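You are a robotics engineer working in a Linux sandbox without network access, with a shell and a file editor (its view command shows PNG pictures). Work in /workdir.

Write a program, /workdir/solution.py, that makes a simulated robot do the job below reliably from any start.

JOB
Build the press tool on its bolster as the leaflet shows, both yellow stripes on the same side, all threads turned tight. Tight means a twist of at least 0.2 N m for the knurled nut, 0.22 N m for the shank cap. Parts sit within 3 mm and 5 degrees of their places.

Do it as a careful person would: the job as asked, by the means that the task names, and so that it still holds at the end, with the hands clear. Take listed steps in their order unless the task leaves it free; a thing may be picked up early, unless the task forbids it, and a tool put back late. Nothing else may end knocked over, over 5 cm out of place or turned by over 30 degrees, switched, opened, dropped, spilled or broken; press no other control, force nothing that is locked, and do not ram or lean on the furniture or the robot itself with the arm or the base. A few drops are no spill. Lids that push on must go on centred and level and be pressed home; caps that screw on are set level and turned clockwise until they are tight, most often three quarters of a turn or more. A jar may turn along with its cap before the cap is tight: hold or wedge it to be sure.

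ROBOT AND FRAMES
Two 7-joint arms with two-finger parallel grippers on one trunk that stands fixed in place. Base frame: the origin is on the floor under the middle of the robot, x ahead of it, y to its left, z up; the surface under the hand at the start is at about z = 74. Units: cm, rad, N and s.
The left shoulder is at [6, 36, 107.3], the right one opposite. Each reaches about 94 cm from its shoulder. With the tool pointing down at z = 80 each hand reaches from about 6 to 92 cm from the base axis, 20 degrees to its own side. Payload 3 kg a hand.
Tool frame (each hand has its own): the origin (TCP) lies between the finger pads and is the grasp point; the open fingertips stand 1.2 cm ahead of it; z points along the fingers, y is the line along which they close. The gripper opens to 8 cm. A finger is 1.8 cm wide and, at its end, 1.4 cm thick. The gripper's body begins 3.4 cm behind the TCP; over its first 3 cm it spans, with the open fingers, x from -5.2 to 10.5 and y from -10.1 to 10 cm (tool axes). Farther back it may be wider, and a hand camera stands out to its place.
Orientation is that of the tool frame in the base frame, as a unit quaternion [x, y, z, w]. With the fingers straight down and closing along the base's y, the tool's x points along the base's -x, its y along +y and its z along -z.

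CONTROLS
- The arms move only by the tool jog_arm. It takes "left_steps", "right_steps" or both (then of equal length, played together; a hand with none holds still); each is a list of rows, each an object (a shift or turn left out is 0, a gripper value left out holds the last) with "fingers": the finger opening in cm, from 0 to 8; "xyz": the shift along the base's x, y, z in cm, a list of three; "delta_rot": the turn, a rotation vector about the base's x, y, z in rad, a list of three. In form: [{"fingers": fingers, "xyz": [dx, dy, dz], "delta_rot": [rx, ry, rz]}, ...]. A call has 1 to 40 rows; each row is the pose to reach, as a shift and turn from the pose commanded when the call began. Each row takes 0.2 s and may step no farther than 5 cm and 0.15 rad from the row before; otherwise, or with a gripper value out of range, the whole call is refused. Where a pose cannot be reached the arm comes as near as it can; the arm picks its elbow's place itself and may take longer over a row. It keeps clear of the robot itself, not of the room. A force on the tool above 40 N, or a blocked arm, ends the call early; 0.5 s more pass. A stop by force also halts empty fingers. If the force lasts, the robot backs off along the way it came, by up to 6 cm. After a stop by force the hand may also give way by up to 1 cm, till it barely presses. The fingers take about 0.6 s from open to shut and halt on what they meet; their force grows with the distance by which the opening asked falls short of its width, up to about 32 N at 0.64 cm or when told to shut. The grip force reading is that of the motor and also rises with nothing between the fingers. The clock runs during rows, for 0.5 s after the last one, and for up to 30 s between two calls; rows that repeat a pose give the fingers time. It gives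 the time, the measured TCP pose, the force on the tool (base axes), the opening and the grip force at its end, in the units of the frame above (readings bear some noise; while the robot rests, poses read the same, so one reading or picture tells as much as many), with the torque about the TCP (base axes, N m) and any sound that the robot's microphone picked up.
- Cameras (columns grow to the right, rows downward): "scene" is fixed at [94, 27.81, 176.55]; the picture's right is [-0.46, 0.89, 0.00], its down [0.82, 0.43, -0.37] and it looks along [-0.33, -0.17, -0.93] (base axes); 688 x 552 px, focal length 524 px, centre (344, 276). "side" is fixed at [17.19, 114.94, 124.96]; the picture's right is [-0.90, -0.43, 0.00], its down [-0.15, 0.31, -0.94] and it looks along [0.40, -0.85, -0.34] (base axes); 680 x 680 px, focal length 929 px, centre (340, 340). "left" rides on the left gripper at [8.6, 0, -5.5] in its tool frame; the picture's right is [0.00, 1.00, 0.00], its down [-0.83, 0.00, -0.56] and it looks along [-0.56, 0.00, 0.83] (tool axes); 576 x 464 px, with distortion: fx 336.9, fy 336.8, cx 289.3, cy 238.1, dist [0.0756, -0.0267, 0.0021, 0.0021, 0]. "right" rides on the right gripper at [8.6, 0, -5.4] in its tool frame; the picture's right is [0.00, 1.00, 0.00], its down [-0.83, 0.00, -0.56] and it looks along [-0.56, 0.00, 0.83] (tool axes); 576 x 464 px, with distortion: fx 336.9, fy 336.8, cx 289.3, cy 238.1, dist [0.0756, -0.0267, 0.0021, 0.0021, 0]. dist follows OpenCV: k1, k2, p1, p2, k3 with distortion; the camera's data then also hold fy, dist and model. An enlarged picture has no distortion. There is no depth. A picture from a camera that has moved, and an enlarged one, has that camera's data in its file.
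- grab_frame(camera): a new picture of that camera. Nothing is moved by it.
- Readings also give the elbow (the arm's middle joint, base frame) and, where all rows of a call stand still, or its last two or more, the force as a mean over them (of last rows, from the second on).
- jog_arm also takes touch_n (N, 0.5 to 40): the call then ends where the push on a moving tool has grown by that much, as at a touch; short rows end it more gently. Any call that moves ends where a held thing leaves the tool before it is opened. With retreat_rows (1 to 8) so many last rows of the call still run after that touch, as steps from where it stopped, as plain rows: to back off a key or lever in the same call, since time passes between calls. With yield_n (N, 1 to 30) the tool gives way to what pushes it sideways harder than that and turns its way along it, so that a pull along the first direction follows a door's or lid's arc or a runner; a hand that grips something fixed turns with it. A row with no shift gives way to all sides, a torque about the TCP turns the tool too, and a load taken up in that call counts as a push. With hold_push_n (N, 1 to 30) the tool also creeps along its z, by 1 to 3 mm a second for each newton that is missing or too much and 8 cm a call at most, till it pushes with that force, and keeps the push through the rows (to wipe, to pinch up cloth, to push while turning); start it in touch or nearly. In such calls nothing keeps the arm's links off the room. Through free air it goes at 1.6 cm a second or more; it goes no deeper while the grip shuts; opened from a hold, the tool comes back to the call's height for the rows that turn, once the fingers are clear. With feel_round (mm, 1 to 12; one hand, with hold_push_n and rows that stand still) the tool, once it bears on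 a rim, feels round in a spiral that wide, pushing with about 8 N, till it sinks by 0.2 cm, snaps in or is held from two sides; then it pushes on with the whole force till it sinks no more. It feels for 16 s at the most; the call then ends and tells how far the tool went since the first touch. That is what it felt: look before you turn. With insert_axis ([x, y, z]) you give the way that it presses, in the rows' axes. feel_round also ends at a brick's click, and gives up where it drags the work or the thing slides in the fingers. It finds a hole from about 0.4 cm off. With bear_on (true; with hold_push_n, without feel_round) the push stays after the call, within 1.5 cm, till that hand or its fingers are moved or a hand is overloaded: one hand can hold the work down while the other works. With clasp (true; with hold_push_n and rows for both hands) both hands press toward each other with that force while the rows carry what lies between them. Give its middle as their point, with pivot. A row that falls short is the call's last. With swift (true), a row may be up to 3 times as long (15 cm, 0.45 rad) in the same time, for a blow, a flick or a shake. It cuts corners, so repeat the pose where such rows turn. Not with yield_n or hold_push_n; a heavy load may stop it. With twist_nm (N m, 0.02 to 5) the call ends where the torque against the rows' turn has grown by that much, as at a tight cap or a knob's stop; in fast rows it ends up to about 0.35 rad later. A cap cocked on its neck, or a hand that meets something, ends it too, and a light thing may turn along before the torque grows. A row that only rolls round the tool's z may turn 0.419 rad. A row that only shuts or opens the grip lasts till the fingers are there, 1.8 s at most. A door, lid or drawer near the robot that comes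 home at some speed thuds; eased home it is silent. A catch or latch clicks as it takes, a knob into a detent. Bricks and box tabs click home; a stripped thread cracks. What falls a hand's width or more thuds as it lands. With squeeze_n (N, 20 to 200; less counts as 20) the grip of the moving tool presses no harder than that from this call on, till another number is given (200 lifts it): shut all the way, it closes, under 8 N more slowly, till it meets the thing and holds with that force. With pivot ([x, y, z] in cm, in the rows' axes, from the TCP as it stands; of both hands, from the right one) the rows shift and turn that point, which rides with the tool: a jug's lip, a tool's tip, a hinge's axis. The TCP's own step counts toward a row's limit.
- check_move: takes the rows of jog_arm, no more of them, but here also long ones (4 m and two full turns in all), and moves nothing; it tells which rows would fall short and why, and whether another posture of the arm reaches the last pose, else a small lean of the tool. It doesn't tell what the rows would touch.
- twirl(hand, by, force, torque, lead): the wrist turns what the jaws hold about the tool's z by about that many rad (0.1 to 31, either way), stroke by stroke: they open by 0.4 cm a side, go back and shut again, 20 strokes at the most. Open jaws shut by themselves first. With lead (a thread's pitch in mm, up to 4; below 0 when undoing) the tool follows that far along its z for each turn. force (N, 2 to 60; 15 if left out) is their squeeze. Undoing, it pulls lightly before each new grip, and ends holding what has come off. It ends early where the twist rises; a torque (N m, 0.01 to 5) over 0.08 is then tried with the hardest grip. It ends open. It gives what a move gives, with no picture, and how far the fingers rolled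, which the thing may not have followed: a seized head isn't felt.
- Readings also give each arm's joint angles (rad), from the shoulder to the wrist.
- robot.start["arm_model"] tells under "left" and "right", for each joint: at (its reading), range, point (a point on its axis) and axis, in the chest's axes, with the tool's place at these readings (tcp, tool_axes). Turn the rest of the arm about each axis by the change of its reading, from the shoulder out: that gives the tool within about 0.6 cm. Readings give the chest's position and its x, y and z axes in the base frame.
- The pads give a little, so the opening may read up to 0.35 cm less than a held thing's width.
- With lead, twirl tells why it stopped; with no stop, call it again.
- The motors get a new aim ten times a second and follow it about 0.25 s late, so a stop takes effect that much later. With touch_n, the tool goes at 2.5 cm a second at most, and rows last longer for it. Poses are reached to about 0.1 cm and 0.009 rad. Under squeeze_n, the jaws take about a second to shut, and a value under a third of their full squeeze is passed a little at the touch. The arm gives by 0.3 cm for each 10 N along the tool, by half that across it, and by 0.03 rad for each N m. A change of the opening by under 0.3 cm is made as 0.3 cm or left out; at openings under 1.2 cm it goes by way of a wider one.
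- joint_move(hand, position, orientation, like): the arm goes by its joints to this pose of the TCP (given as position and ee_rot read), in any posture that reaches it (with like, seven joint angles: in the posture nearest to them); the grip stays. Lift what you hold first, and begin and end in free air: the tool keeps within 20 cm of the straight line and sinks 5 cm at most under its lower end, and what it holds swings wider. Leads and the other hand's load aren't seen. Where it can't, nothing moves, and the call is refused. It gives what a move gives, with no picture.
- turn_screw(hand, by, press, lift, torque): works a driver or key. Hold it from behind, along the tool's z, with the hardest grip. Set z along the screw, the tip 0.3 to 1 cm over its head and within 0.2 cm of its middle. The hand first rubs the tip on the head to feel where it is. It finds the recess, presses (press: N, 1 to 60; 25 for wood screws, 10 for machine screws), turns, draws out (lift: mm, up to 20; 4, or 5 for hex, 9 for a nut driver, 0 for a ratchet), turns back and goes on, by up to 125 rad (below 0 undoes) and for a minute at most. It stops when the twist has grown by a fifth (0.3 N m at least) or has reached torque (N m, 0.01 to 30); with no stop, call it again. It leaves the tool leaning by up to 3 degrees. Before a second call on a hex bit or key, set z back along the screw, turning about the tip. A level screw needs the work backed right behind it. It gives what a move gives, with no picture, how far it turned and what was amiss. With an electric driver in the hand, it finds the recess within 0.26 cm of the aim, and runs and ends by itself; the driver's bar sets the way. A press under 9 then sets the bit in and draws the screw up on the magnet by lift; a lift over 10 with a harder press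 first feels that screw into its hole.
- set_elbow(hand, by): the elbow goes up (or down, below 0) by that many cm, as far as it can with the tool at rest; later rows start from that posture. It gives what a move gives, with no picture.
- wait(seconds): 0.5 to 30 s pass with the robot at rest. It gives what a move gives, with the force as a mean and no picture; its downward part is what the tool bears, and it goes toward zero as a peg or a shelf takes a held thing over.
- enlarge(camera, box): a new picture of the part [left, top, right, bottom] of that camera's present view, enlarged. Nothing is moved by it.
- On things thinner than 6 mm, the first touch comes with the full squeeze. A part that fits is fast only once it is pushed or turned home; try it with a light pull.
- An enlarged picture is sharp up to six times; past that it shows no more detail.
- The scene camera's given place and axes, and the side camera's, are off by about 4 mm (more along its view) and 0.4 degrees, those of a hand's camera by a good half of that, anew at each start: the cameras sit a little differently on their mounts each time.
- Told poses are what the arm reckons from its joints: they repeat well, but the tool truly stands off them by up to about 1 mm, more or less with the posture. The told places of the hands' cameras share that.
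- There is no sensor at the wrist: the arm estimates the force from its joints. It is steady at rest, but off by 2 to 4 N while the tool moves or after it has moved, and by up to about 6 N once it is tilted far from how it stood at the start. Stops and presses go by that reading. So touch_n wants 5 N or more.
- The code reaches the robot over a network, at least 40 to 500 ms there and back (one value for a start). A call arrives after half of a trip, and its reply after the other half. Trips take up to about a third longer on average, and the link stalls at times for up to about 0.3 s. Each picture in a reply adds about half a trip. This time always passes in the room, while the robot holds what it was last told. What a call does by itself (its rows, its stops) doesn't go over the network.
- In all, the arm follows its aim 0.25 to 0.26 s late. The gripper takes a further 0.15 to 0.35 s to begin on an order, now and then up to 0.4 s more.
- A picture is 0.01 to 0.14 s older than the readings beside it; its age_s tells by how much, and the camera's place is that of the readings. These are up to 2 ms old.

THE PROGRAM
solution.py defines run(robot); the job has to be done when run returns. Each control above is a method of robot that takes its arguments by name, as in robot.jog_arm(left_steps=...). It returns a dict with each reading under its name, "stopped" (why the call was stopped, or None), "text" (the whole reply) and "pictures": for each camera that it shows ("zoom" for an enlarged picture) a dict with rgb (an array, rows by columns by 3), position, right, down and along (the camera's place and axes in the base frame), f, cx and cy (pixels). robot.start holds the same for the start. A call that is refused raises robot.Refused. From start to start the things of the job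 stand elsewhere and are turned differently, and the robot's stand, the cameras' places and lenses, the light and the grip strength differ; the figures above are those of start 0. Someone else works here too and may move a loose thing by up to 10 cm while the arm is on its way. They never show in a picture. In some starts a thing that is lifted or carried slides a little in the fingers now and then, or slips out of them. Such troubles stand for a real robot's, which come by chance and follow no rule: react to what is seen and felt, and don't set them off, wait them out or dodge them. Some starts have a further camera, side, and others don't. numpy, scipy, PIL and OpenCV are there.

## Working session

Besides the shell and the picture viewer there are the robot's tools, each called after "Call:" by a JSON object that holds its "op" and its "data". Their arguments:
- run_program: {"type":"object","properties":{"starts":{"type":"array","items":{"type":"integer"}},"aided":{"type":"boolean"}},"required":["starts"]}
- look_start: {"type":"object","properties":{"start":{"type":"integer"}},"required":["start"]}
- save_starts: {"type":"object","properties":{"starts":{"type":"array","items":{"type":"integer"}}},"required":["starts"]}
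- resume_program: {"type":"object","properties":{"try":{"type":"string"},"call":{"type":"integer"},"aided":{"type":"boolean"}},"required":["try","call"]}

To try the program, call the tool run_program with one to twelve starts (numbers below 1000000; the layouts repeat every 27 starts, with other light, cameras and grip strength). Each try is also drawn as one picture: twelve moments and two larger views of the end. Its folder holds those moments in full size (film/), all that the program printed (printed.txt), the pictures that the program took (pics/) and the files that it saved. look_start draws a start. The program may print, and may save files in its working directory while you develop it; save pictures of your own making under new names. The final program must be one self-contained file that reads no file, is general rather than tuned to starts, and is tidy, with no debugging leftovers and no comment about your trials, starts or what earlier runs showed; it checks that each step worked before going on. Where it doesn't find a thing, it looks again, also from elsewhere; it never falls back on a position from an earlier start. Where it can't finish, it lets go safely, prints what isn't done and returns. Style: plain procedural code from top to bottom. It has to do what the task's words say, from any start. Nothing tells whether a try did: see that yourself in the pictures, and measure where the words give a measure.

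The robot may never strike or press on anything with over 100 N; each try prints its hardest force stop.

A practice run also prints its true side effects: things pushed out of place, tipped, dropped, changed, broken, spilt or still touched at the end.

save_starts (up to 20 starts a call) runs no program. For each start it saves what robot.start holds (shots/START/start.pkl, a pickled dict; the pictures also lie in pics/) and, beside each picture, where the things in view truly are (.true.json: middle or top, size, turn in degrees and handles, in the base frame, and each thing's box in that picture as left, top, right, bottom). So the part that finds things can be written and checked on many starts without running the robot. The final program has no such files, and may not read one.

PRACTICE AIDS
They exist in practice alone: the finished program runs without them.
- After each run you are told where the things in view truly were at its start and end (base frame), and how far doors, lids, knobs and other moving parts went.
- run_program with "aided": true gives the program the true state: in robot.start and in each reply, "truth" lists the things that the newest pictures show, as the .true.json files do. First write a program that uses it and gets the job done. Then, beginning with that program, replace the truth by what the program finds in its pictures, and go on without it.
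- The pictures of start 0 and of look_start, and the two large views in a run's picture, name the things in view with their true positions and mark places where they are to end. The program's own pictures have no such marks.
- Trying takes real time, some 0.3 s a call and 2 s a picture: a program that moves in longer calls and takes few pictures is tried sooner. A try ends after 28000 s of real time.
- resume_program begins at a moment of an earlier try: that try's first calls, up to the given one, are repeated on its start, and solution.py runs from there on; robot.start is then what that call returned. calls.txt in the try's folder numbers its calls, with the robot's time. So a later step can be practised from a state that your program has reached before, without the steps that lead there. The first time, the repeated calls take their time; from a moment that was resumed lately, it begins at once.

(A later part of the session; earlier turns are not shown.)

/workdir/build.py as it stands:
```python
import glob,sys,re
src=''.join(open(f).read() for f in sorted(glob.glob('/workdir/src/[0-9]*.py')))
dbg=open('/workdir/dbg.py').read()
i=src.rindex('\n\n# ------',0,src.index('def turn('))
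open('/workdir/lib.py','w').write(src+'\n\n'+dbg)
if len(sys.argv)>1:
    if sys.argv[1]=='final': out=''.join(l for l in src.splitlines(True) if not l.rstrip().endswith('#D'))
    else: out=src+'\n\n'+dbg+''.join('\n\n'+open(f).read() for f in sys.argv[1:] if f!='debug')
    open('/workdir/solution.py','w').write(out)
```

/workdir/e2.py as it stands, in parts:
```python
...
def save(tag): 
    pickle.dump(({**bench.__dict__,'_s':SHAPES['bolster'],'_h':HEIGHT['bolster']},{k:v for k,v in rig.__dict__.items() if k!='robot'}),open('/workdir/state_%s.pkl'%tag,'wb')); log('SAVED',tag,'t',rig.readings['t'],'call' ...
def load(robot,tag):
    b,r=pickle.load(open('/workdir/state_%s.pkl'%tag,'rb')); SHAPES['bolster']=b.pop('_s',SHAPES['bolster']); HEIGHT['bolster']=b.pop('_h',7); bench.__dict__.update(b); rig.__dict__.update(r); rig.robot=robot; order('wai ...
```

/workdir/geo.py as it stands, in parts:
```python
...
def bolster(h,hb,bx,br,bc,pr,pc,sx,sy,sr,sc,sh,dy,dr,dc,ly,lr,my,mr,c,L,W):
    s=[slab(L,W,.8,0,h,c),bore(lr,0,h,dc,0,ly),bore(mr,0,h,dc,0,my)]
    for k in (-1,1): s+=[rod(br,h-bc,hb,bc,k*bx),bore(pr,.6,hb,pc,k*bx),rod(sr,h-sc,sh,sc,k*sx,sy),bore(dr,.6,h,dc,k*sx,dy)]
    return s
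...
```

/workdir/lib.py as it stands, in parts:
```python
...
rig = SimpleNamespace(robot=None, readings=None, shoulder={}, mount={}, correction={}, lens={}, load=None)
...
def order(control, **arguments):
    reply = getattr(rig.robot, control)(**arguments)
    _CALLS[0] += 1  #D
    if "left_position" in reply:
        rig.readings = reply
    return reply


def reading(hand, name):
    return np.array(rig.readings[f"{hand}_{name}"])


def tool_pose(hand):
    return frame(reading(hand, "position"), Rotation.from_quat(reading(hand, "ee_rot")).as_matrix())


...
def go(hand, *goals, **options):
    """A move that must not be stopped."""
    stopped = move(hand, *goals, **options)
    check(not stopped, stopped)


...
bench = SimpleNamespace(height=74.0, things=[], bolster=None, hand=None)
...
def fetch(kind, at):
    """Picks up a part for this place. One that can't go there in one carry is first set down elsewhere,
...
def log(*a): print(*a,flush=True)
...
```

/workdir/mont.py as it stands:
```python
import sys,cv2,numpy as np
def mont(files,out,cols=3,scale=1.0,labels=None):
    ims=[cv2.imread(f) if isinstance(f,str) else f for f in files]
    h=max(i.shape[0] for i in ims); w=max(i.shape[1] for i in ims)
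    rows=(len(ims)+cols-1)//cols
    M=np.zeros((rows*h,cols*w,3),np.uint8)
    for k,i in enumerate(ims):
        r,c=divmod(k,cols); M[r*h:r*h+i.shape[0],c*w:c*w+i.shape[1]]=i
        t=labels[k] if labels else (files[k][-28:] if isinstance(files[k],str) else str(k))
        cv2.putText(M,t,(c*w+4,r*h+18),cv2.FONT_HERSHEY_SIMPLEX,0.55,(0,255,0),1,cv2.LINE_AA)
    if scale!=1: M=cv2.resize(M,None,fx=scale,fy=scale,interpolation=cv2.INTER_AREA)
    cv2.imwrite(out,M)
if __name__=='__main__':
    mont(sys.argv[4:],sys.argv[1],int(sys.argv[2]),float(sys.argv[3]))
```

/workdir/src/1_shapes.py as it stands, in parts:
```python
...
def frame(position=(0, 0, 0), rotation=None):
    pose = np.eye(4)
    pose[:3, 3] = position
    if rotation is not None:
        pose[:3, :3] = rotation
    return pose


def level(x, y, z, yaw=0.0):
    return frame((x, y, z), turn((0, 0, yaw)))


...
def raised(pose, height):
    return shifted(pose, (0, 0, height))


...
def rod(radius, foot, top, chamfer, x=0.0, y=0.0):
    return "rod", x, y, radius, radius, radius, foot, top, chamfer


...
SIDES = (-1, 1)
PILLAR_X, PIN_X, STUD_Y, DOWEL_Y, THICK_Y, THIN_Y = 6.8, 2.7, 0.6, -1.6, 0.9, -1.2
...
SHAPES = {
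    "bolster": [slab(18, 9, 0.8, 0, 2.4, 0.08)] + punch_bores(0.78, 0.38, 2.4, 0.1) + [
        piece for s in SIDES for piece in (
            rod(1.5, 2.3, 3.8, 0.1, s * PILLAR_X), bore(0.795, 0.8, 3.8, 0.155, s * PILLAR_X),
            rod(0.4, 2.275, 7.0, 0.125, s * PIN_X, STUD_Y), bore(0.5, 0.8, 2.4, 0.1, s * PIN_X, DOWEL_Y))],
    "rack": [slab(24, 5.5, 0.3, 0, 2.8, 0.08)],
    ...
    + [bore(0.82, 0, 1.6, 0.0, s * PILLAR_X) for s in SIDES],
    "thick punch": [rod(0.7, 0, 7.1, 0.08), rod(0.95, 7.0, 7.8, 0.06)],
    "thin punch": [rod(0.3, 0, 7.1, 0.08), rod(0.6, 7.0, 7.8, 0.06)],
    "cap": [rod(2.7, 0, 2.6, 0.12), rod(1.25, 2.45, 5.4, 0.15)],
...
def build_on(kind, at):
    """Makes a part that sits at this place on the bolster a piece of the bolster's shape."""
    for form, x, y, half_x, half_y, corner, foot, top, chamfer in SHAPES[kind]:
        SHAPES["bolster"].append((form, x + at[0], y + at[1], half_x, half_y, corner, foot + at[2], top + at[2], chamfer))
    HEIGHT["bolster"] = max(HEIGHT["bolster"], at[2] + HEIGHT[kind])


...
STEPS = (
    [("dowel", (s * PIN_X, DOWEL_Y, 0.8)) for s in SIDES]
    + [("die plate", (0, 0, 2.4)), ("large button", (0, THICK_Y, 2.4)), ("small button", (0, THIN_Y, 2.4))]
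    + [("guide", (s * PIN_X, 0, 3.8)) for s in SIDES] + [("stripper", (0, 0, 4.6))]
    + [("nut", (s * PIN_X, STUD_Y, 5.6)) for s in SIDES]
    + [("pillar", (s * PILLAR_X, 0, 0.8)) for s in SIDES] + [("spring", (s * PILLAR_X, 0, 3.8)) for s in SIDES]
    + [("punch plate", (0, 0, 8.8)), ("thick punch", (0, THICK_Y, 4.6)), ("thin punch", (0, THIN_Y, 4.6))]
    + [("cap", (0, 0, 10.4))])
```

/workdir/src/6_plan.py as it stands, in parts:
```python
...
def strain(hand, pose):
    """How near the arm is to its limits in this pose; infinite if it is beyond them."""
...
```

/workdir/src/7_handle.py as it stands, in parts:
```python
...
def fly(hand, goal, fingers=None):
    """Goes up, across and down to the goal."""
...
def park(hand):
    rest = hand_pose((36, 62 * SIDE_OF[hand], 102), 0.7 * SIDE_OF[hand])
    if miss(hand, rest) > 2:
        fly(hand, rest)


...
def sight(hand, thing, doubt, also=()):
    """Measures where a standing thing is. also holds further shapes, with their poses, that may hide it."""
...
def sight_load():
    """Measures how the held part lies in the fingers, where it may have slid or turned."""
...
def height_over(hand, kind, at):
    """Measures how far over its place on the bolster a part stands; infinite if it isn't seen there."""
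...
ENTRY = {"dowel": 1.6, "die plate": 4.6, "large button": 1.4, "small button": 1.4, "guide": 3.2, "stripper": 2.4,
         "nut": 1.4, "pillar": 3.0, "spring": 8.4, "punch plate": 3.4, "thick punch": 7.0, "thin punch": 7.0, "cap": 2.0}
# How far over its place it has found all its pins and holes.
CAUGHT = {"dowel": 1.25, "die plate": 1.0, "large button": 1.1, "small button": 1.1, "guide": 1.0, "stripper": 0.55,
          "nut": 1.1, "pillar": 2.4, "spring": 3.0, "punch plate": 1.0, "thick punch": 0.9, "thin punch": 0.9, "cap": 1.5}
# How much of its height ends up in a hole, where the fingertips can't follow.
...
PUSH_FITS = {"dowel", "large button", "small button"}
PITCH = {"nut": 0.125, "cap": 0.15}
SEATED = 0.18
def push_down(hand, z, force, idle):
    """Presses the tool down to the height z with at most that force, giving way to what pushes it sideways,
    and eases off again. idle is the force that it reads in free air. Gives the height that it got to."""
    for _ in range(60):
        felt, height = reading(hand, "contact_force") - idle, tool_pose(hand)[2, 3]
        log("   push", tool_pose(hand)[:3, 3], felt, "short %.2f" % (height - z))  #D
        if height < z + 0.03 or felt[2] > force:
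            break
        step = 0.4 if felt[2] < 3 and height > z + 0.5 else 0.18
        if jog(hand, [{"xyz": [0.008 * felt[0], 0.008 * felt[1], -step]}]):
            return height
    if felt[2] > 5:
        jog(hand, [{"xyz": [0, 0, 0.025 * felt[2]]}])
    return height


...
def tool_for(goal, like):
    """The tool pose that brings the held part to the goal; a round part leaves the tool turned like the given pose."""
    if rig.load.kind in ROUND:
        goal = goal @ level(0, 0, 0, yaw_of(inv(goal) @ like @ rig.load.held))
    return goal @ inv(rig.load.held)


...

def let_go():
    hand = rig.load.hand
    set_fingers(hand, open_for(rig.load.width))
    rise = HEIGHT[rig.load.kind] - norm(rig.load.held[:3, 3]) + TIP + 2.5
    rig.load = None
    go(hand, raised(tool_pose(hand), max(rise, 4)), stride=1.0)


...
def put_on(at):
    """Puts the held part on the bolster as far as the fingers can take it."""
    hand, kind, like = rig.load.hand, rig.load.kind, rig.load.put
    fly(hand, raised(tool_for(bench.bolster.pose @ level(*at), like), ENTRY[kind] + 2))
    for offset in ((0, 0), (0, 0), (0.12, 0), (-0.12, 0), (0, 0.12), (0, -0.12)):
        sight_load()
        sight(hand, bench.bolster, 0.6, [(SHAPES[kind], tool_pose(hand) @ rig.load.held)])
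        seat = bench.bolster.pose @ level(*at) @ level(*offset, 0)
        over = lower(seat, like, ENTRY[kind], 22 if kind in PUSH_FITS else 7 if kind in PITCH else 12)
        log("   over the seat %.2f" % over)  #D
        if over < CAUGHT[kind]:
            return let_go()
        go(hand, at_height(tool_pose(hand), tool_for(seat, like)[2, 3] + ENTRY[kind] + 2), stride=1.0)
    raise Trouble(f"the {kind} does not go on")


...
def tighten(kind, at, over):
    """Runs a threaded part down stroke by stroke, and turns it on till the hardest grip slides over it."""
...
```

```bash
cd /workdir; grep -v "push\|line up" runs/024_start5/printed.txt | cut -c1-170 | head -150
```

```text
[1] sight nut [82.96  4.81 74.01 -0.  ] d [-0.46 -0.27  0.01  0.04 -0.05  0.  ] q 0.84 rt 51
== take nut left tilt 18 cost 4.2
[2] sight nut [82.95  4.88 74.15  0.  ] d [-0.    0.07  0.14  0.15  0.19 -0.  ] q 0.72 rt 56
gripped nut 0.06 l t 725.2 p [82.95, 4.88, 75.92] F [-1.3, 0.9, 2.8] Tz 0.07 w 2.41 31.7 | 
[3] held nut [ 69.53   3.7   82.98 -18.89] d [-0.    0.01 -0.03  0.17  0.25  0.  ] q 0.69 rt 64
[4] held nut [ 69.48   3.8   83.   -18.88] d [-0.05  0.1  -0.01  0.36  0.5   0.  ] q 0.70 rt 65
[5] sight bolster [ 68.76   6.49  74.05 -88.1 ] d [-0.04  0.16  0.08  0.02  0.08  0.44] q 0.73 rt 66
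down l t 738.2 p [69.43, 3.76, 82.69] F [0.1, -0.5, 2.2] Tz 0.12 w 2.41 31.5 | stopped in row 3 (left hand): TOUCH
   over the seat 1.25
[6] held nut [ 69.47   3.83  83.02 -18.73] d [-0.02  0.05  0.01  1.5   0.81  0.02] q 0.68 rt 80
[7] held nut [ 69.43   3.93  83.05 -18.72] d [-0.07  0.15  0.04  1.7   0.98  0.02] q 0.68 rt 80
[8] sight bolster [ 68.78   6.51  74.03 -88.07] d [ 0.02  0.02 -0.02  0.06  0.    0.02] q 0.72 rt 82
down l t 747.8 p [69.39, 3.87, 82.26] F [0.2, 0.8, 2.9] Tz 0.29 w 2.41 31.7 | stopped in row 4 (left hand): TOUCH
   over the seat 0.83
SAVED p9 t 752.6 call 384
[9] sight bolster [ 68.8    6.51  74.03 -88.02] d [ 0.01 -0.   -0.01  0.01 -0.14  0.05] q 0.68 rt 101
[10] seated nut [ 69.48   3.83  80.45 -88.02] d [-0.   -0.    0.82  0.13 -0.41 -0.  ] q 0.36 rt 101
== tighten nut left tilt 0 stroke 3.0
[11] sight bolster [ 68.74   6.48  74.05 -88.13] d [-0.06 -0.03  0.02 -0.19  0.25 -0.11] q 0.77 rt 105
spin 2.97 of 2.97 l t 766.2 p [69.35, 3.79, 81.98] F [-3.6, 4.1, 4.1] Tz 0.19 w 2.41 31.6 | 
spin -2.98 of -2.97 l t 769.7 p [69.41, 3.7, 81.93] F [-0.6, 1.2, 0.3] Tz 0.12 w 3.6 0.0 | 
spin 2.98 of 2.97 l t 773.2 p [69.32, 3.8, 81.87] F [-5.3, 1.2, 2.9] Tz 0.32 w 2.44 31.6 | 
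spin -2.97 of -2.97 l t 776.7 p [69.44, 3.73, 81.89] F [-1.0, -0.5, 0.5] Tz 0.21 w 3.63 0.1 | 
spin 2.98 of 2.97 l t 779.8 p [69.34, 3.78, 81.83] F [-4.8, 3.2, 2.4] Tz 0.15 w 2.41 32.1 | 
spin -2.98 of -2.97 l t 783.4 p [69.42, 3.7, 81.83] F [-0.8, 0.2, 1.4] Tz 0.08 w 3.6 0.1 | 
spin 0.54 of 2.97 l t 785.2 p [69.42, 3.77, 81.84] F [0.3, -0.8, 1.5] Tz 0.13 w 2.41 31.7 | stopped in row 4 (left hand): the torque grew by the amount asked; the command
spin 1.20 of 1.20 l t 790.3 p [69.41, 3.76, 81.77] F [-0.7, 0.9, 1.2] Tz 0.1 w 2.41 32.0 | 
spin -1.21 of -1.20 l t 792.2 p [69.39, 3.68, 81.82] F [0.1, 0.8, 0.3] Tz 0.17 w 3.63 0.1 | 
spin 2.98 of 2.97 l t 795.4 p [69.41, 3.8, 81.67] F [0.4, 1.9, 2.0] Tz 0.16 w 2.41 32.0 | 
spin -2.98 of -2.97 l t 798.5 p [69.43, 3.87, 81.69] F [0.6, -0.4, 1.0] Tz 0.13 w 3.6 0.0 | 
spin 2.98 of 2.97 l t 802.1 p [69.4, 3.82, 81.64] F [-1.0, 1.5, 3.3] Tz 0.21 w 2.41 31.5 | 
spin -2.98 of -2.97 l t 805.2 p [69.42, 3.86, 81.65] F [0.4, 0.9, 0.2] Tz 0.23 w 3.63 0.1 | 
spin 2.98 of 2.97 l t 808.3 p [69.41, 3.83, 81.59] F [-0.9, 1.0, 2.7] Tz 0.11 w 2.41 32.3 | 
spin -2.98 of -2.97 l t 811.4 p [69.4, 3.78, 81.59] F [-0.6, 1.7, 0.3] Tz 0.11 w 3.63 0.0 | 
spin 2.97 of 2.97 l t 816.2 p [69.39, 3.78, 81.54] F [-1.6, 0.6, 2.9] Tz 0.18 w 2.41 31.8 | 
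spin -2.97 of -2.97 l t 819.3 p [69.46, 3.84, 81.49] F [-0.6, 1.4, 0.9] Tz 0.18 w 3.63 0.0 | 
spin 2.98 of 2.97 l t 822.4 p [69.34, 3.82, 81.45] F [-2.3, 1.0, 2.5] Tz 0.05 w 2.44 31.8 | 
spin -2.98 of -2.97 l t 825.3 p [69.42, 3.83, 81.54] F [-0.4, 0.8, -1.1] Tz 0.0 w 3.63 0.2 | 
spin 2.97 of 2.97 l t 829.6 p [69.41, 3.81, 81.43] F [0.5, 0.1, 3.8] Tz 0.08 w 2.41 32.4 | 
spin -2.97 of -2.97 l t 832.7 p [69.42, 3.8, 81.45] F [0.1, 1.4, 0.2] Tz 0.15 w 3.6 0.0 | 
spin 2.98 of 2.97 l t 837.2 p [69.34, 3.81, 81.32] F [-4.6, 0.7, 2.0] Tz 0.22 w 2.38 32.3 | 
spin -2.98 of -2.97 l t 840.7 p [69.4, 3.86, 81.37] F [0.3, 0.8, -0.3] Tz 0.17 w 3.7 0.2 | 
spin 2.97 of 2.97 l t 843.8 p [69.36, 3.83, 81.34] F [-1.2, 0.6, 1.9] Tz 0.33 w 2.41 31.8 | 
spin -2.97 of -2.97 l t 847.0 p [69.41, 3.79, 81.3] F [-0.1, 1.0, 0.6] Tz 0.18 w 3.6 0.1 | 
spin 2.97 of 2.97 l t 850.4 p [69.4, 3.81, 81.27] F [0.0, 1.6, 3.1] Tz 0.0 w 2.44 31.6 | 
spin -2.98 of -2.97 l t 853.5 p [69.46, 3.83, 81.3] F [0.1, 0.5, 0.5] Tz 0.16 w 3.63 0.1 | 
spin 0.58 of 2.97 l t 855.4 p [69.46, 3.77, 81.28] F [-0.7, -0.7, 0.8] Tz 0.02 w 2.41 32.0 | stopped in row 4 (left hand): the torque grew by the amount asked; the comman
spin 1.20 of 1.20 l t 860.5 p [69.41, 3.84, 81.22] F [1.7, 0.0, 0.5] Tz 0.4 w 2.44 31.6 | 
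spin -1.20 of -1.20 l t 862.6 p [69.43, 3.85, 81.24] F [0.2, 0.4, -0.4] Tz 0.15 w 3.63 0.0 | 
spin 0.12 of 2.97 l t 864.2 p [69.39, 3.83, 81.21] F [0.0, 3.2, 0.9] Tz 0.22 w 2.44 32.0 | stopped in row 3 (left hand): the torque grew by the amount asked; the commande
[12] sight bolster [ 68.74   6.51  74.04 -88.09] d [-0.    0.03 -0.01 -0.16  0.23  0.04] q 0.80 rt 331
[13] seated nut [ 69.43   3.83  79.72 -88.09] d [ 0.    0.    0.08 -0.23  0.09  0.  ] q 0.65 rt 332
SAVED s9 t 868.5 call 433
[14] sight pillar [ 79.37  34.29  74.8  -88.  ] d [ 0.07 -0.01 -0.    0.04 -0.07  0.  ] q 0.87 rt 334
== take pillar left tilt 0 cost 0.0
[15] sight pillar [ 79.35  34.3   74.81 -88.  ] d [-0.01  0.    0.01  0.02 -0.06  0.  ] q 0.85 rt 336
gripped pillar 0.09 l t 880.5 p [79.3, 34.34, 85.16] F [0.1, 0.8, 1.6] Tz 0.21 w 1.58 31.9 | 
[16] held pillar [  68.55   13.15   79.47 -107.95] d [ 0.07 -0.07 -0.37 -0.42 -0.35 -0.  ] q 0.72 rt 343
[17] held pillar [  68.54   13.21   79.61 -107.96] d [ 0.05 -0.02 -0.23 -1.22 -0.72 -0.  ] q 0.77 rt 343
[18] sight bolster [ 68.76   6.5   74.01 -88.03] d [ 0.02 -0.01 -0.03 -0.05  0.2   0.06] q 0.73 rt 345
down l t 894.1 p [68.52, 13.3, 85.54] F [-0.6, -0.8, 1.6] Tz 0.23 w 1.58 31.9 | 
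   over the seat -0.01
SAVED p10 t 897.1 call 452
[19] sight bolster [ 68.77   6.5   74.02 -88.08] d [ 0.01  0.01  0.01 -0.05  0.15 -0.04] q 0.71 rt 358
[20] seated pillar [ 68.54  13.3   74.82 -88.08] d [-0.    0.   -0.   -0.03 -0.1  -0.  ] q 0.94 rt 359
SAVED s10 t 897.1 call 454
[21] sight pillar [ 79.19  38.77  74.8  -88.  ] d [ 0.09 -0.03  0.    0.03 -0.08  0.  ] q 0.85 rt 361
== take pillar left tilt 0 cost 0.0
[22] sight pillar [ 79.19  38.78  74.81 -88.  ] d [-0.    0.    0.01  0.02 -0.07  0.  ] q 0.89 rt 363
gripped pillar 0.07 l t 907.2 p [79.14, 38.78, 85.16] F [-0.2, 0.9, 1.2] Tz 0.14 w 1.58 31.9 | 
[23] held pillar [  68.97   -0.18   79.74 -128.04] d [-0.03  0.02 -0.01  0.11  0.17  0.  ] q 0.87 rt 370
[24] held pillar [  68.87    0.53   79.15 -128.3 ] d [-0.12  0.73 -0.6   5.33  0.85 -0.12] q 0.60 rt 371
[25] sight bolster [ 68.78   6.51  74.04 -88.2 ] d [ 0.01  0.    0.02 -0.05  0.08 -0.13] q 0.73 rt 372
down l t 923.6 p [68.98, -0.25, 85.21] F [-1.2, 1.0, 1.0] Tz 0.21 w 1.58 31.8 | 
   over the seat 0.02
SAVED p11 t 926.6 call 474
[26] sight bolster [ 68.78   6.51  74.06 -88.22] d [-0.    0.01  0.02  0.07  0.08 -0.02] q 0.73 rt 387
[27] seated pillar [ 68.99  -0.28  74.83 -88.22] d [ 0.   -0.   -0.03  0.01 -0.03  0.  ] q 0.86 rt 388
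SAVED s11 t 926.6 call 476
[28] sight spring [  70.62   -8.27   74.03 -172.  ] d [ 0.02 -0.07  0.03 -0.09 -0.06  0.  ] q 0.93 rt 391
== take spring left tilt 0 cost 2.6
[29] sight spring [  70.59   -8.24   74.03 -172.  ] d [-0.02  0.03 -0.   -0.12 -0.02  0.  ] q 0.92 rt 395
gripped spring 0.11 l t 941.3 p [70.68, -8.25, 79.34] F [-0.4, 0.3, 1.5] Tz 0.2 w 2.67 32.2 | 
[30] held spring [  68.69   13.34   88.31 -128.62] d [ 0.03 -0.02  0.01 -0.19 -0.31  0.  ] q 0.89 rt 401
[31] held spring [  68.69   13.36   88.34 -128.62] d [ 0.02  0.    0.03 -0.32 -0.36  0.  ] q 0.93 rt 402
[32] sight bolster [ 68.83   6.52  74.03 -87.94] d [ 0.05  0.01 -0.03 -0.04 -0.13  0.28] q 0.69 rt 404
down l t 955.1 p [68.52, 13.41, 83.14] F [-1.0, 0.3, 1.5] Tz 0.25 w 2.67 31.8 | 
   over the seat 0.01
SAVED p12 t 957.9 call 493
[33] sight bolster [ 68.78   6.5   74.07 -88.01] d [-0.05 -0.02  0.04 -0.18 -0.13 -0.07] q 0.71 rt 424
[34] seated spring [ 68.54  13.3   77.78 -88.01] d [-0.    0.   -0.1  -0.16 -0.14 -0.  ] q 0.75 rt 425
SAVED s12 t 957.9 call 495
[35] sight spring [ 57.14 -29.97  73.98  68.  ] d [-0.06 -0.17 -0.02  0.    0.06 -0.  ] q 0.96 rt 430
== take spring right tilt 0 cost 2.4
[36] sight spring [ 57.16 -29.95  73.96  68.  ] d [ 0.02  0.02 -0.02 -0.01  0.05 -0.  ] q 0.91 rt 433
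gripped spring 0.05 r t 977.8 p [57.12, -29.97, 79.25] F [0.4, -1.1, -0.8] Tz 0.05 w 2.71 32.2 | 
[37] held spring [69.03 -0.37 88.37 92.01] d [ 0.01 -0.    0.07 -0.01 -0.09 -0.  ] q 0.92 rt 440
[38] held spring [69.04 -0.36 88.35 92.01] d [ 0.01  0.01  0.05 -0.1  -0.07  0.  ] q 0.93 rt 441
[39] sight bolster [ 68.76   6.33  73.97 -88.3 ] d [-0.02 -0.17 -0.1  -0.05  0.08 -0.29] q 0.66 rt 442
down r t 992.2 p [68.95, -0.5, 83.03] F [-0.3, -1.0, -0.3] Tz -0.08 w 2.71 32.3 | 
   over the seat 0.04
SAVED p13 t 999.8 call 519
[40] sight bolster [ 68.77   6.37  73.95 -88.19] d [ 0.01  0.04 -0.02  0.04 -0.04  0.1 ] q 0.72 rt 484
[41] seated spring [ 68.99  -0.43  77.66 -88.19] d [-0.   -0.   -0.09  0.06 -0.35  0.  ] q 0.66 rt 485
SAVED s13 t 999.8 call 521
[42] sight punch plate [ 80.03 -15.24  73.96 -84.99] d [ 0.03 -0.24 -0.04 -0.21 -0.02  0.01] q 0.81 rt 487
== take punch plate right tilt 0 cost 0.0
[43] sight punch plate [ 80.04 -15.23  73.96 -85.  ] d [ 0.    0.01 -0.   -0.28  0.02 -0.  ] q 0.81 rt 490
gripped punch plate 0.08 r t 1016.5 p [80.06, -15.15, 75.28] F [0.1, -0.2, -1.1] Tz 0.06 w 5.21 32.2 | 
[44] held punch plate [ 68.75   6.4   88.17 -88.49] d [ 0.   -0.01  0.03 -0.4  -0.27 -0.21] q 0.77 rt 503
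[45] held punch plate [ 68.75   6.44  88.16 -88.51] d [ 0.    0.02  0.02 -0.19 -0.27 -0.23] q 0.79 rt 504
[46] sight bolster [ 68.8    6.35  73.95 -87.84] d [ 0.03 -0.02  0.    0.02 -0.2   0.35] q 0.46 rt 506
down r t 1029.1 p [68.86, 6.41, 84.1] F [-1.4, -0.5, -0.8] Tz -0.07 w 5.21 32.0 | 
   over the seat 0.06
SAVED p14 t 1036.7 call 543
[47] sight bolster [ 68.78   6.3   73.95 -87.55] d [-0.02 -0.05  0.   -0.13  0.26  0.29] q 0.84 rt 551
[48] seated punch plate [ 68.79   6.3   82.75 -87.44] d [ 0.    0.    0.   -0.21  0.45  0.11] q 0.73 rt 552
SAVED s14 t 1036.7 call 545
[49] sight thick punch [ 80.   18.8  74.8 -88. ] d [ 0.1  -0.    0.    0.03 -0.06  0.  ] q 0.74 rt 557
== take thick punch left tilt 0 cost 0.0
[50] sight thick punch [ 79.99  18.81  74.79 -88.  ] d [-0.02  0.01 -0.01  0.05 -0.07 -0.  ] q 0.78 rt 559
gripped thick punch 0.06 l t 1055.7 p [79.96, 18.81, 82.49] F [1.0, 1.3, 2.4] Tz 0.28 w 1.82 31.9 | 
[51] held thick punch [ 69.69   6.27  87.58 -97.65] d [-0.02 -0.    0.   -0.03  0.14 -0.  ] q 0.83 rt 567
[52] held thick punch [ 69.7    6.26  87.58 -97.65] d [-0.01 -0.01 -0.   -0.95 -0.28 -0.  ] q 0.68 rt 567
[53] sight bolster [ 68.79   6.49  74.04 -87.43] d [0.01 0.19 0.09 0.02 0.26 0.12] q 0.77 rt 569
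down l t 1068.4 p [69.7, 6.56, 86.83] F [-0.6, 0.5, 2.6] Tz 0.24 w 1.82 32.4 | 
   over the seat 0.50
SAVED p15 t 1071.2 call 564
[54] sight bolster [ 68.78   6.49  74.05 -87.41] d [-0.01 -0.01  0.   -0.06  0.27  0.02] q 0.76 rt 598
[55] seated thick punch [ 69.68   6.53  78.82 -87.41] d [ 0.    0.    0.18 -0.09  0.35 -0.  ] q 0.78 rt 599
SAVED s15 t 1071.2 call 566
[56] sight thin punch [ 79.83  22.79  74.8  -88.  ] d [ 0.03 -0.01  0.    0.04 -0.06 -0.  ] q 0.79 rt 600
== take thin punch left tilt 0 cost 0.1
[57] sight thin punch [ 79.82  22.78  74.8  -88.  ] d [-0.   -0.01  0.    0.03 -0.07  0.  ] q 0.82 rt 603
gripped thin punch 0.06 l t 1084.1 p [79.8, 22.77, 82.5] F [-0.2, 1.0, 1.6] Tz 0.21 w 1.12 31.6 | 
[58] held thin punch [ 67.63   6.42  87.43 -27.18] d [ 0.01 -0.02 -0.17 -0.17 -0.11  0.  ] q 0.85 rt 611
[59] held thin punch [ 67.49   6.41  87.68 -27.19] d [-0.13 -0.03  0.08 -0.09 -2.45  0.01] q 0.73 rt 611
[60] sight bolster [ 68.76   6.51  74.04 -87.45] d [-0.02  0.02 -0.01  0.09  0.31 -0.04] q 0.73 rt 613
down l t 1098.2 p [67.62, 6.45, 86.89] F [-0.1, 0.8, 1.6] Tz 0.25 w 1.09 32.3 | 
   over the seat 0.38
SAVED p16 t 1100.9 call 583
[61] sight bolster [ 68.75   6.52  74.05 -87.62] d [-0.01  0.01  0.02 -0.05  0.31 -0.18] q 0.73 rt 637
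[62] seated thin punch [ 67.55   6.47  78.91 -87.62] d [ 0.   -0.    0.26  0.19  0.08  0.  ] q 0.71 rt 638
[63] sight bolster [ 68.77   6.52  74.03 -87.54] d [ 0.02 -0.   -0.02  0.05  0.25  0.08] q 0.72 rt 639
[64] sight bolster [ 68.76   6.54  74.04 -87.71] d [-0.    0.02  0.01  0.    0.27 -0.17] q 0.72 rt 698
[65] seated thin punch [ 67.57   6.49  78.87 -87.71] d [ 0.    0.    0.23 -0.01  0.06 -0.  ] q 0.72 rt 699
[66] sight bolster [ 68.76   6.53  74.04 -87.57] d [-0.01 -0.    0.    0.03  0.28  0.14] q 0.72 rt 701
[67] sight bolster [ 68.74   6.51  74.02 -87.71] d [-0.01 -0.02 -0.02  0.06  0.37 -0.14] q 0.71 rt 760
[68] seated thin punch [ 67.54   6.46  78.89 -87.71] d [ 0.    0.    0.26 -0.04  0.06 -0.  ] q 0.66 rt 762
```

```bash
cd /workdir && R=runs/024_start5; python3 mont.py v/a.jpg 3 1 $R/n058.jpg $R/n068.jpg $R/n055.jpg $R/n010.jpg $R/n046.jpg $R/n003.jpg; grep -n "push" $R/printed.txt | sed -n 1,14p
```

```text
12:   push [69.43  3.76 82.69] [ 0.2 -0.3  1.8] short 1.24
13:   push [69.43  3.77 82.7 ] [-3.1  1.4  9.7] short 1.25
23:   push [69.39  3.87 82.26] [1.2 0.6 2.1] short 0.83
24:   push [69.39  3.87 82.26] [-1.   2.2  9.3] short 0.83
76:   push [68.52 13.3  85.54] [-1.1 -2.2  1.5] short -0.01
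94:   push [68.98 -0.25 85.21] [-1.9  1.5  2.4] short 0.02
109:   push [68.52 13.41 83.14] [-1.1 -1.3  0. ] short 0.01
124:   push [68.95 -0.5  83.03] [-1.1 -0.6  1. ] short 0.04
125:   push [68.96 -0.5  83.03] [-2.1 -1.1  3.8] short 0.04
126:   push [68.95 -0.5  83.03] [-1.8 -0.7  6.9] short 0.04
127:   push [68.96 -0.5  83.03] [-2.3 -1.3  9.8] short 0.04
128:   push [68.96 -0.5  83.03] [-4.8 -2.6 13.9] short 0.04
143:   push [68.86  6.41 84.1 ] [-1.1 -0.3  5. ] short 0.06
144:   push [68.86  6.41 84.1 ] [-2.  -0.8  8.9] short 0.06
```

View /workdir/v/a.jpg

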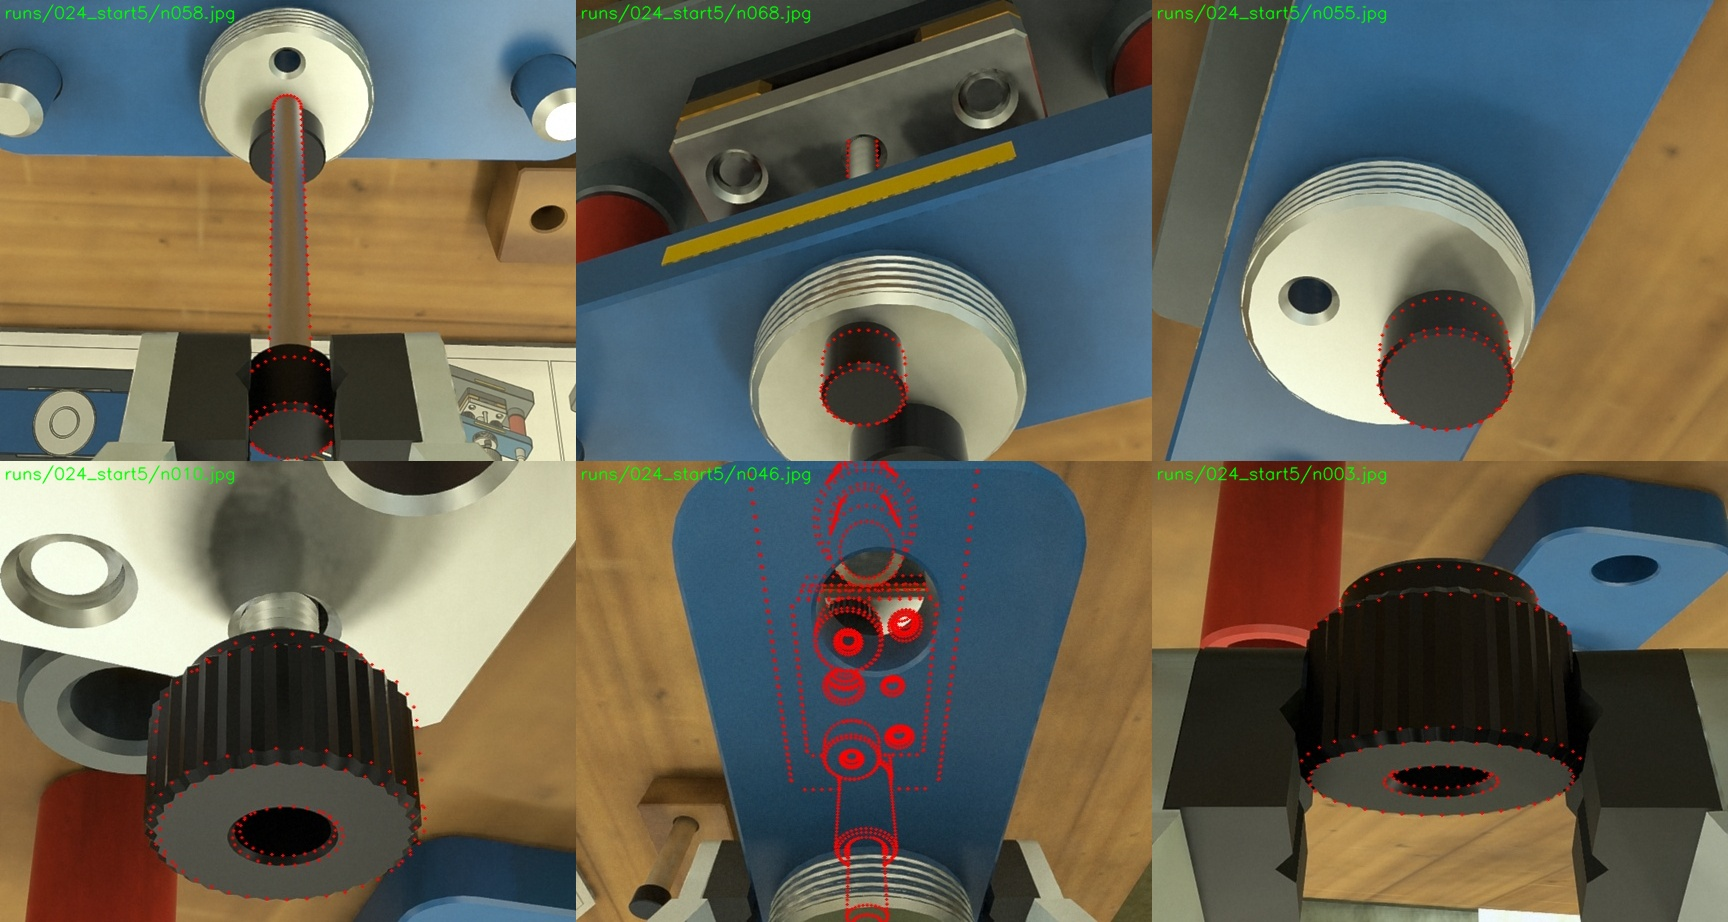

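```bash
cd /workdir
python3 - <<'E'
s=open('src/1_shapes.py').read()
s=s.replace("[rod(0.7, 0, 7.1, 0.08), rod(0.95, 7.0, 7.8, 0.06)]","[rod(0.7, 0, 6.9, 0.08), rod(0.95, 6.76, 7.8, 0.05)]").replace("[rod(0.3, 0, 7.1, 0.08), rod(0.6, 7.0, 7.8, 0.06)]","[rod(0.3, 0, 6.9, 0.08), rod(0.6, 6.76, 7.8, 0.05)]")
s=s.replace("(0, THICK_Y, 4.6)","(0, THICK_Y, 4.8)").replace("(0, THIN_Y, 4.6)","(0, THIN_Y, 4.8)")
open('src/1_shapes.py','w').write(s)
s=open('src/6_plan.py').read()
s=s.replace("(7.75,","(7.8,")
open('src/6_plan.py','w').write(s)
s=open('src/7_handle.py').read()
s=s.replace('"thick punch": 7.0, "thin punch": 7.0','"thick punch": 6.8, "thin punch": 6.8').replace('"thick punch": 0.9, "thin punch": 0.9','"thick punch": 0.66, "thin punch": 0.66')
s=s.replace('''    for _ in range(60):
        felt, height = reading(hand, "contact_force") - idle, tool_pose(hand)[2, 3]
''','''    height = tool_pose(hand)[2, 3]
    for _ in range(60):
        sunk, height = height - tool_pose(hand)[2, 3], tool_pose(hand)[2, 3]
        felt = reading(hand, "contact_force") - idle
''').replace("step = 0.4 if felt[2] < 3 and height > z + 0.5 else 0.18","step = 0.4 if felt[2] < 3 and sunk > 0.1 and height > z + 0.5 else 0.1 + force / 250")
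s=s.replace('''    fly(hand, raised(tool_for(bench.bolster.pose @ level(*at), like), ENTRY[kind] + 2))
    for offset in ((0, 0), (0, 0), (0.12, 0), (-0.12, 0), (0, 0.12), (0, -0.12)):
        sight_load()
        sight(hand, bench.bolster, 0.6, [(SHAPES[kind], tool_pose(hand) @ rig.load.held)])
''','''    for attempt, offset in enumerate(((0, 0), (0, 0), (0.12, 0), (-0.12, 0), (0, 0.12), (0, -0.12))):
        hover = raised(tool_for(bench.bolster.pose @ level(*at), like), ENTRY[kind] + 2)
        if kind == "punch plate":  # It would hide the bolster.
            fly(hand, min((raised(hover @ frame((0, 6.5 * side, 0)), 1.5) for side in SIDES), key=lambda tool: strain(hand, tool)))
        elif attempt == 0:
            fly(hand, hover)
        sight(hand, bench.bolster, 0.8, [(SHAPES[kind], tool_pose(hand) @ rig.load.held)])
        sight_load()
        if kind == "punch plate":
            go(hand, raised(tool_for(bench.bolster.pose @ level(*at), like), ENTRY[kind] + 2))
''').replace('''            return let_go()
''','''            let_go()
            return over
''').replace("as far as the fingers can take it.","as far as the fingers can take it. Gives how far it stays over its place.")
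open('src/7_handle.py','w').write(s)
E
cat > e3.py <<'E'
def run(robot):
    load(robot,'p16'); _CALLS[0]=584
    del SHAPES['bolster'][-2:]; build_on(*STEPS[15]); build_on(*STEPS[16])
    kind,at=STEPS[17]; CAUGHT['cap']=9
    fetch(kind,at); over=put_on(at); save('p17')
    height_over(bench.hand,kind,at)
    h=tighten(kind,at,over); height_over(h,kind,at); save('s17'); park(h)
    for c in ('scene','side'):
        try: order('enlarge',camera=c,box=[250,200,420,380]) if c=='scene' else order('grab_frame',camera=c)
        except Exception as e: log(e)
E
python3 build.py e2.py e3.py
```

```text
(no output)
```

Call:
{"op": "resume_program", "data": {"try": "024_start5", "call": 583, "aided": true}}

```text
start 5: the program ran to its end; ended at 1222 s after 61 calls; force stops 0; side effects: none; picture: runs/025_start5/film.png
truly, at the start (base frame, cm): die set bolster middle [68.8, 6.5, 77.5], turned -89.0 degrees; guide pillar middle [79.1, 38.8, 80.5], turned -88.0 degrees; dowel pin middle [79.5, 30.0, 77.1], turned -88.0 degrees; strip guide middle [58.3, 20.9, 74.4], turned 89.0 degrees; urethane spring middle [57.2, -29.8, 76.5], turned 68.0 degrees; guide pillar middle [79.3, 34.3, 80.5], turned -88.0 degrees; dowel pin middle [79.6, 26.4, 77.1], turned -88.0 degrees; strip guide middle [67.1, 50.6, 74.4], turned 121.0 degrees; urethane spring middle [70.6, -8.2, 76.5], turned -172.0 degrees; die plate middle [54.0, 34.1, 74.7], turned 107.0 degrees; stripper plate middle [52.6, -9.2, 74.5], turned -141.0 degrees; punch plate middle [80.0, -15.0, 75.4], turned -85.0 degrees; small die button middle [72.0, 35.7, 74.7], turned -137.0 degrees; thin punch middle [79.8, 22.8, 78.7], turned -88.0 degrees; large die button middle [72.1, 43.5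, 74.7], turned 94.0 degrees; thick punch middle [79.9, 18.8, 78.7], turned -88.0 degrees
truly, at the end (base frame, cm): die set bolster middle [68.7, 6.5, 77.5], turned -88.0 degrees; guide pillar middle [69.0, -0.3, 80.5], turned -124.0 degrees; strip guide middle [68.7, 9.3, 78.2], turned -88.0 degrees; urethane spring middle [69.0, -0.3, 80.3], turned 95.0 degrees; guide pillar middle [68.4, 13.3, 80.5], turned -106.0 degrees; strip guide middle [68.8, 3.8, 78.2], turned -88.0 degrees; urethane spring middle [68.4, 13.3, 80.3], turned -128.0 degrees; die plate middle [68.7, 6.5, 77.1], turned -88.0 degrees; stripper plate middle [68.8, 6.5, 79.1], turned -88.0 degrees; punch plate middle [68.7, 6.5, 84.2], turned -87.0 degrees; thin punch middle [67.5, 6.4, 82.7], turned -27.0 degrees; knurled nut middle [69.2, 9.2, 80.4], turned 64.0 degrees; knurled nut middle [69.4, 3.8, 80.4], turned -174.0 degrees; shank cap middle [68.7, 6.5, 87.2], turned -172.0 degrees
 d [ 0.01 -0.09 -0.06 -0.31 -0.28  0.03] q 0.76 rt 702
[7] seated cap [ 68.77   6.27  85.09 -87.98] d [-0.    0.    0.73 -0.26 -0.48 -0.  ] q 0.66 rt 703
== tighten cap right tilt 0 stroke 3.0
[8] sight bolster [ 68.84   6.31  73.94 -88.  ] d [ 0.07  0.05 -0.02 -0.15 -0.33 -0.02] q 0.79 rt 706
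   line up [-0.043 -0.034]
spin 2.97 of 2.97 r t 1155.3 p [68.76, 6.34, 89.57] F [-2.5, 1.0, 2.2] Tz -0.09 w 2.51 32.2 | 
spin -2.97 of -2.97 r t 1158.3 p [68.78, 6.35, 89.61] F [-0.4, -0.6, -1.2] Tz -0.02 w 3.7 0.0 | 
spin 2.97 of 2.97 r t 1162.2 p [68.84, 6.33, 89.47] F [-0.7, 0.4, 1.2] Tz -0.04 w 2.48 32.0 | 
spin -2.97 of -2.97 r t 1165.3 p [68.79, 6.3, 89.51] F [-1.0, -0.8, 0.4] Tz 0.08 w 3.66 0.1 | 
spin 2.97 of 2.97 r t 1168.5 p [68.86, 6.31, 89.4] F [-0.5, -1.1, 1.7] Tz 0.13 w 2.48 32.1 | 
spin -2.97 of -2.97 r t 1171.4 p [68.81, 6.34, 89.43] F [-1.1, -0.7, -0.2] Tz -0.05 w 3.7 0.0 | 
spin 2.97 of 2.97 r t 1175.3 p [68.78, 6.33, 89.36] F [0.0, -0.7, 2.6] Tz -0.1 w 2.48 32.2 | 
spin -2.97 of -2.97 r t 1178.5 p [68.82, 6.31, 89.37] F [0.0, -1.5, -0.6] Tz -0.06 w 3.7 0.1 | 
spin 2.97 of 2.97 r t 1182.6 p [68.82, 6.3, 89.26] F [-0.9, -2.7, 3.3] Tz -0.03 w 2.48 31.6 | 
spin -2.97 of -2.97 r t 1185.8 p [68.84, 6.28, 89.27] F [-0.9, -1.4, -0.8] Tz 0.07 w 3.7 0.0 | 
spin 2.97 of 2.97 r t 1189.5 p [68.79, 6.29, 89.17] F [-0.1, 0.2, 1.2] Tz -0.06 w 2.51 31.8 | 
spin -2.98 of -2.97 r t 1192.6 p [68.82, 6.29, 89.17] F [0.6, -1.9, -0.5] Tz 0.0 w 3.7 0.1 | 
spin 1.24 of 2.97 r t 1194.9 p [68.8, 6.38, 89.26] F [-1.3, -1.1, 1.1] Tz -0.06 w 2.48 31.6 | stopped in row 6 (right hand): the torque grew by the amount asked; the commanded pose is now the measured one
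spin 0.18 of 2.97 r t 1200.2 p [68.93, 6.35, 89.29] F [1.1, -0.9, 0.6] Tz -0.06 w 2.44 32.3 | stopped in row 3 (right hand): the torque grew by the amount asked; the commanded pose is now the measured one
spin 1.20 of 1.20 r t 1204.4 p [68.81, 6.18, 89.25] F [-0.6, -2.3, 1.5] Tz 0.08 w 2.48 32.2 | 
spin -1.20 of -1.20 r t 1206.4 p [68.88, 6.22, 89.23] F [-0.2, -1.0, -0.4] Tz 0.13 w 3.7 0.0 | 
spin 0.61 of 2.97 r t 1208.8 p [68.88, 6.24, 89.24] F [2.5, 2.1, 0.5] Tz -0.06 w 2.48 32.2 | stopped in row 4 (right hand): the torque grew by the amount asked; the commanded pose is now the measured one
[9] sight bolster [ 68.85   6.31  73.94 -86.76] d [ 0.01 -0.    0.   -0.17 -0.05  1.23] q 0.68 rt 944
[10] seated cap [ 68.85   6.31  84.5  -86.76] d [-0.    0.01  0.16 -0.53 -0.08  0.  ] q 0.74 rt 945
SAVED s17 t 1213.2 call 640
```

```bash
cd /workdir; grep -v "line up\|spin -" runs/025_start5/printed.txt | cut -c1-150 | head -60
```

```text
[1] sight cap [ 66.5  -38.57  73.94  -0.  ] d [-0.92 -1.05 -0.06 -0.06  0.07 -0.  ] q 0.88 rt 646
== take cap right tilt 0 cost 0.0
[2] sight cap [ 66.5  -38.55  73.92  -0.  ] d [-0.    0.02 -0.02 -0.08  0.09  0.  ] q 0.88 rt 650
gripped cap 0.03 r t 1119.1 p [66.5, -38.56, 78.52] F [-1.0, 0.2, 0.1] Tz 0.14 w 2.44 31.8 | 
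[3] sight bolster [ 68.76   6.36  74.02 -88.01] d [ 0.   -0.15 -0.02  0.    0.3  -0.56] q 0.78 rt 661
[4] held cap [68.71  6.41 88.54 42.34] d [ 0.02  0.04  0.09  0.51 -0.29 -0.  ] q 0.74 rt 663
[5] held cap [68.71  6.41 88.48 42.35] d [ 0.02  0.04  0.03 -0.24 -0.19  0.  ] q 0.91 rt 663
down r t 1134.9 p [68.78, 6.28, 89.7] F [0.6, -0.3, -2.4] Tz 0.09 w 2.44 32.1 | stopped in row 6 (right hand): TOUCH
   push [68.78  6.28 89.7 ] [0.7 0.2 1.5] short 0.73
   push [68.79  6.28 89.7 ] [ 0.3 -0.1  3.6] short 0.73
   push [68.79  6.28 89.7 ] [-0.4 -0.6  7. ] short 0.73
   push [68.8   6.28 89.7 ] [-1.  -0.9  8.6] short 0.73
   over the seat 0.73
SAVED p17 t 1141.8 call 607
[6] sight bolster [ 68.77   6.27  73.96 -87.97] d [ 0.01 -0.09 -0.06 -0.31 -0.28  0.03] q 0.76 rt 702
[7] seated cap [ 68.77   6.27  85.09 -87.98] d [-0.    0.    0.73 -0.26 -0.48 -0.  ] q 0.66 rt 703
== tighten cap right tilt 0 stroke 3.0
[8] sight bolster [ 68.84   6.31  73.94 -88.  ] d [ 0.07  0.05 -0.02 -0.15 -0.33 -0.02] q 0.79 rt 706
spin 2.97 of 2.97 r t 1155.3 p [68.76, 6.34, 89.57] F [-2.5, 1.0, 2.2] Tz -0.09 w 2.51 32.2 | 
spin 2.97 of 2.97 r t 1162.2 p [68.84, 6.33, 89.47] F [-0.7, 0.4, 1.2] Tz -0.04 w 2.48 32.0 | 
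spin 2.97 of 2.97 r t 1168.5 p [68.86, 6.31, 89.4] F [-0.5, -1.1, 1.7] Tz 0.13 w 2.48 32.1 | 
spin 2.97 of 2.97 r t 1175.3 p [68.78, 6.33, 89.36] F [0.0, -0.7, 2.6] Tz -0.1 w 2.48 32.2 | 
spin 2.97 of 2.97 r t 1182.6 p [68.82, 6.3, 89.26] F [-0.9, -2.7, 3.3] Tz -0.03 w 2.48 31.6 | 
spin 2.97 of 2.97 r t 1189.5 p [68.79, 6.29, 89.17] F [-0.1, 0.2, 1.2] Tz -0.06 w 2.51 31.8 | 
spin 1.24 of 2.97 r t 1194.9 p [68.8, 6.38, 89.26] F [-1.3, -1.1, 1.1] Tz -0.06 w 2.48 31.6 | stopped in row 6 (right hand): the torque grew by the am
spin 0.18 of 2.97 r t 1200.2 p [68.93, 6.35, 89.29] F [1.1, -0.9, 0.6] Tz -0.06 w 2.44 32.3 | stopped in row 3 (right hand): the torque grew by the am
spin 1.20 of 1.20 r t 1204.4 p [68.81, 6.18, 89.25] F [-0.6, -2.3, 1.5] Tz 0.08 w 2.48 32.2 | 
spin 0.61 of 2.97 r t 1208.8 p [68.88, 6.24, 89.24] F [2.5, 2.1, 0.5] Tz -0.06 w 2.48 32.2 | stopped in row 4 (right hand): the torque grew by the amo
[9] sight bolster [ 68.85   6.31  73.94 -86.76] d [ 0.01 -0.    0.   -0.17 -0.05  1.23] q 0.68 rt 944
[10] seated cap [ 68.85   6.31  84.5  -86.76] d [-0.    0.01  0.16 -0.53 -0.08  0.  ] q 0.74 rt 945
SAVED s17 t 1213.2 call 640
```

```bash
cd /workdir; sed -i 's/("cap", (0, 0, 10.4))/("cap", (0, 0, 10.5))/' src/1_shapes.py; sed -i 's/"cap": 2.0}/"cap": 2.1}/; s/"cap": 1.5}/"cap": 0.85}/; s/"cap": 0.15}/"cap": 0.2}/' src/7_handle.py; ls runs/025_start5/pics | tail -4; python3 mont.py v/a.jpg 2 1 $(ls runs/025_start5/pics/*.png | tail -2)
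```

```text
714_zoom.json
714_zoom.png
715_side.json
715_side.png
```

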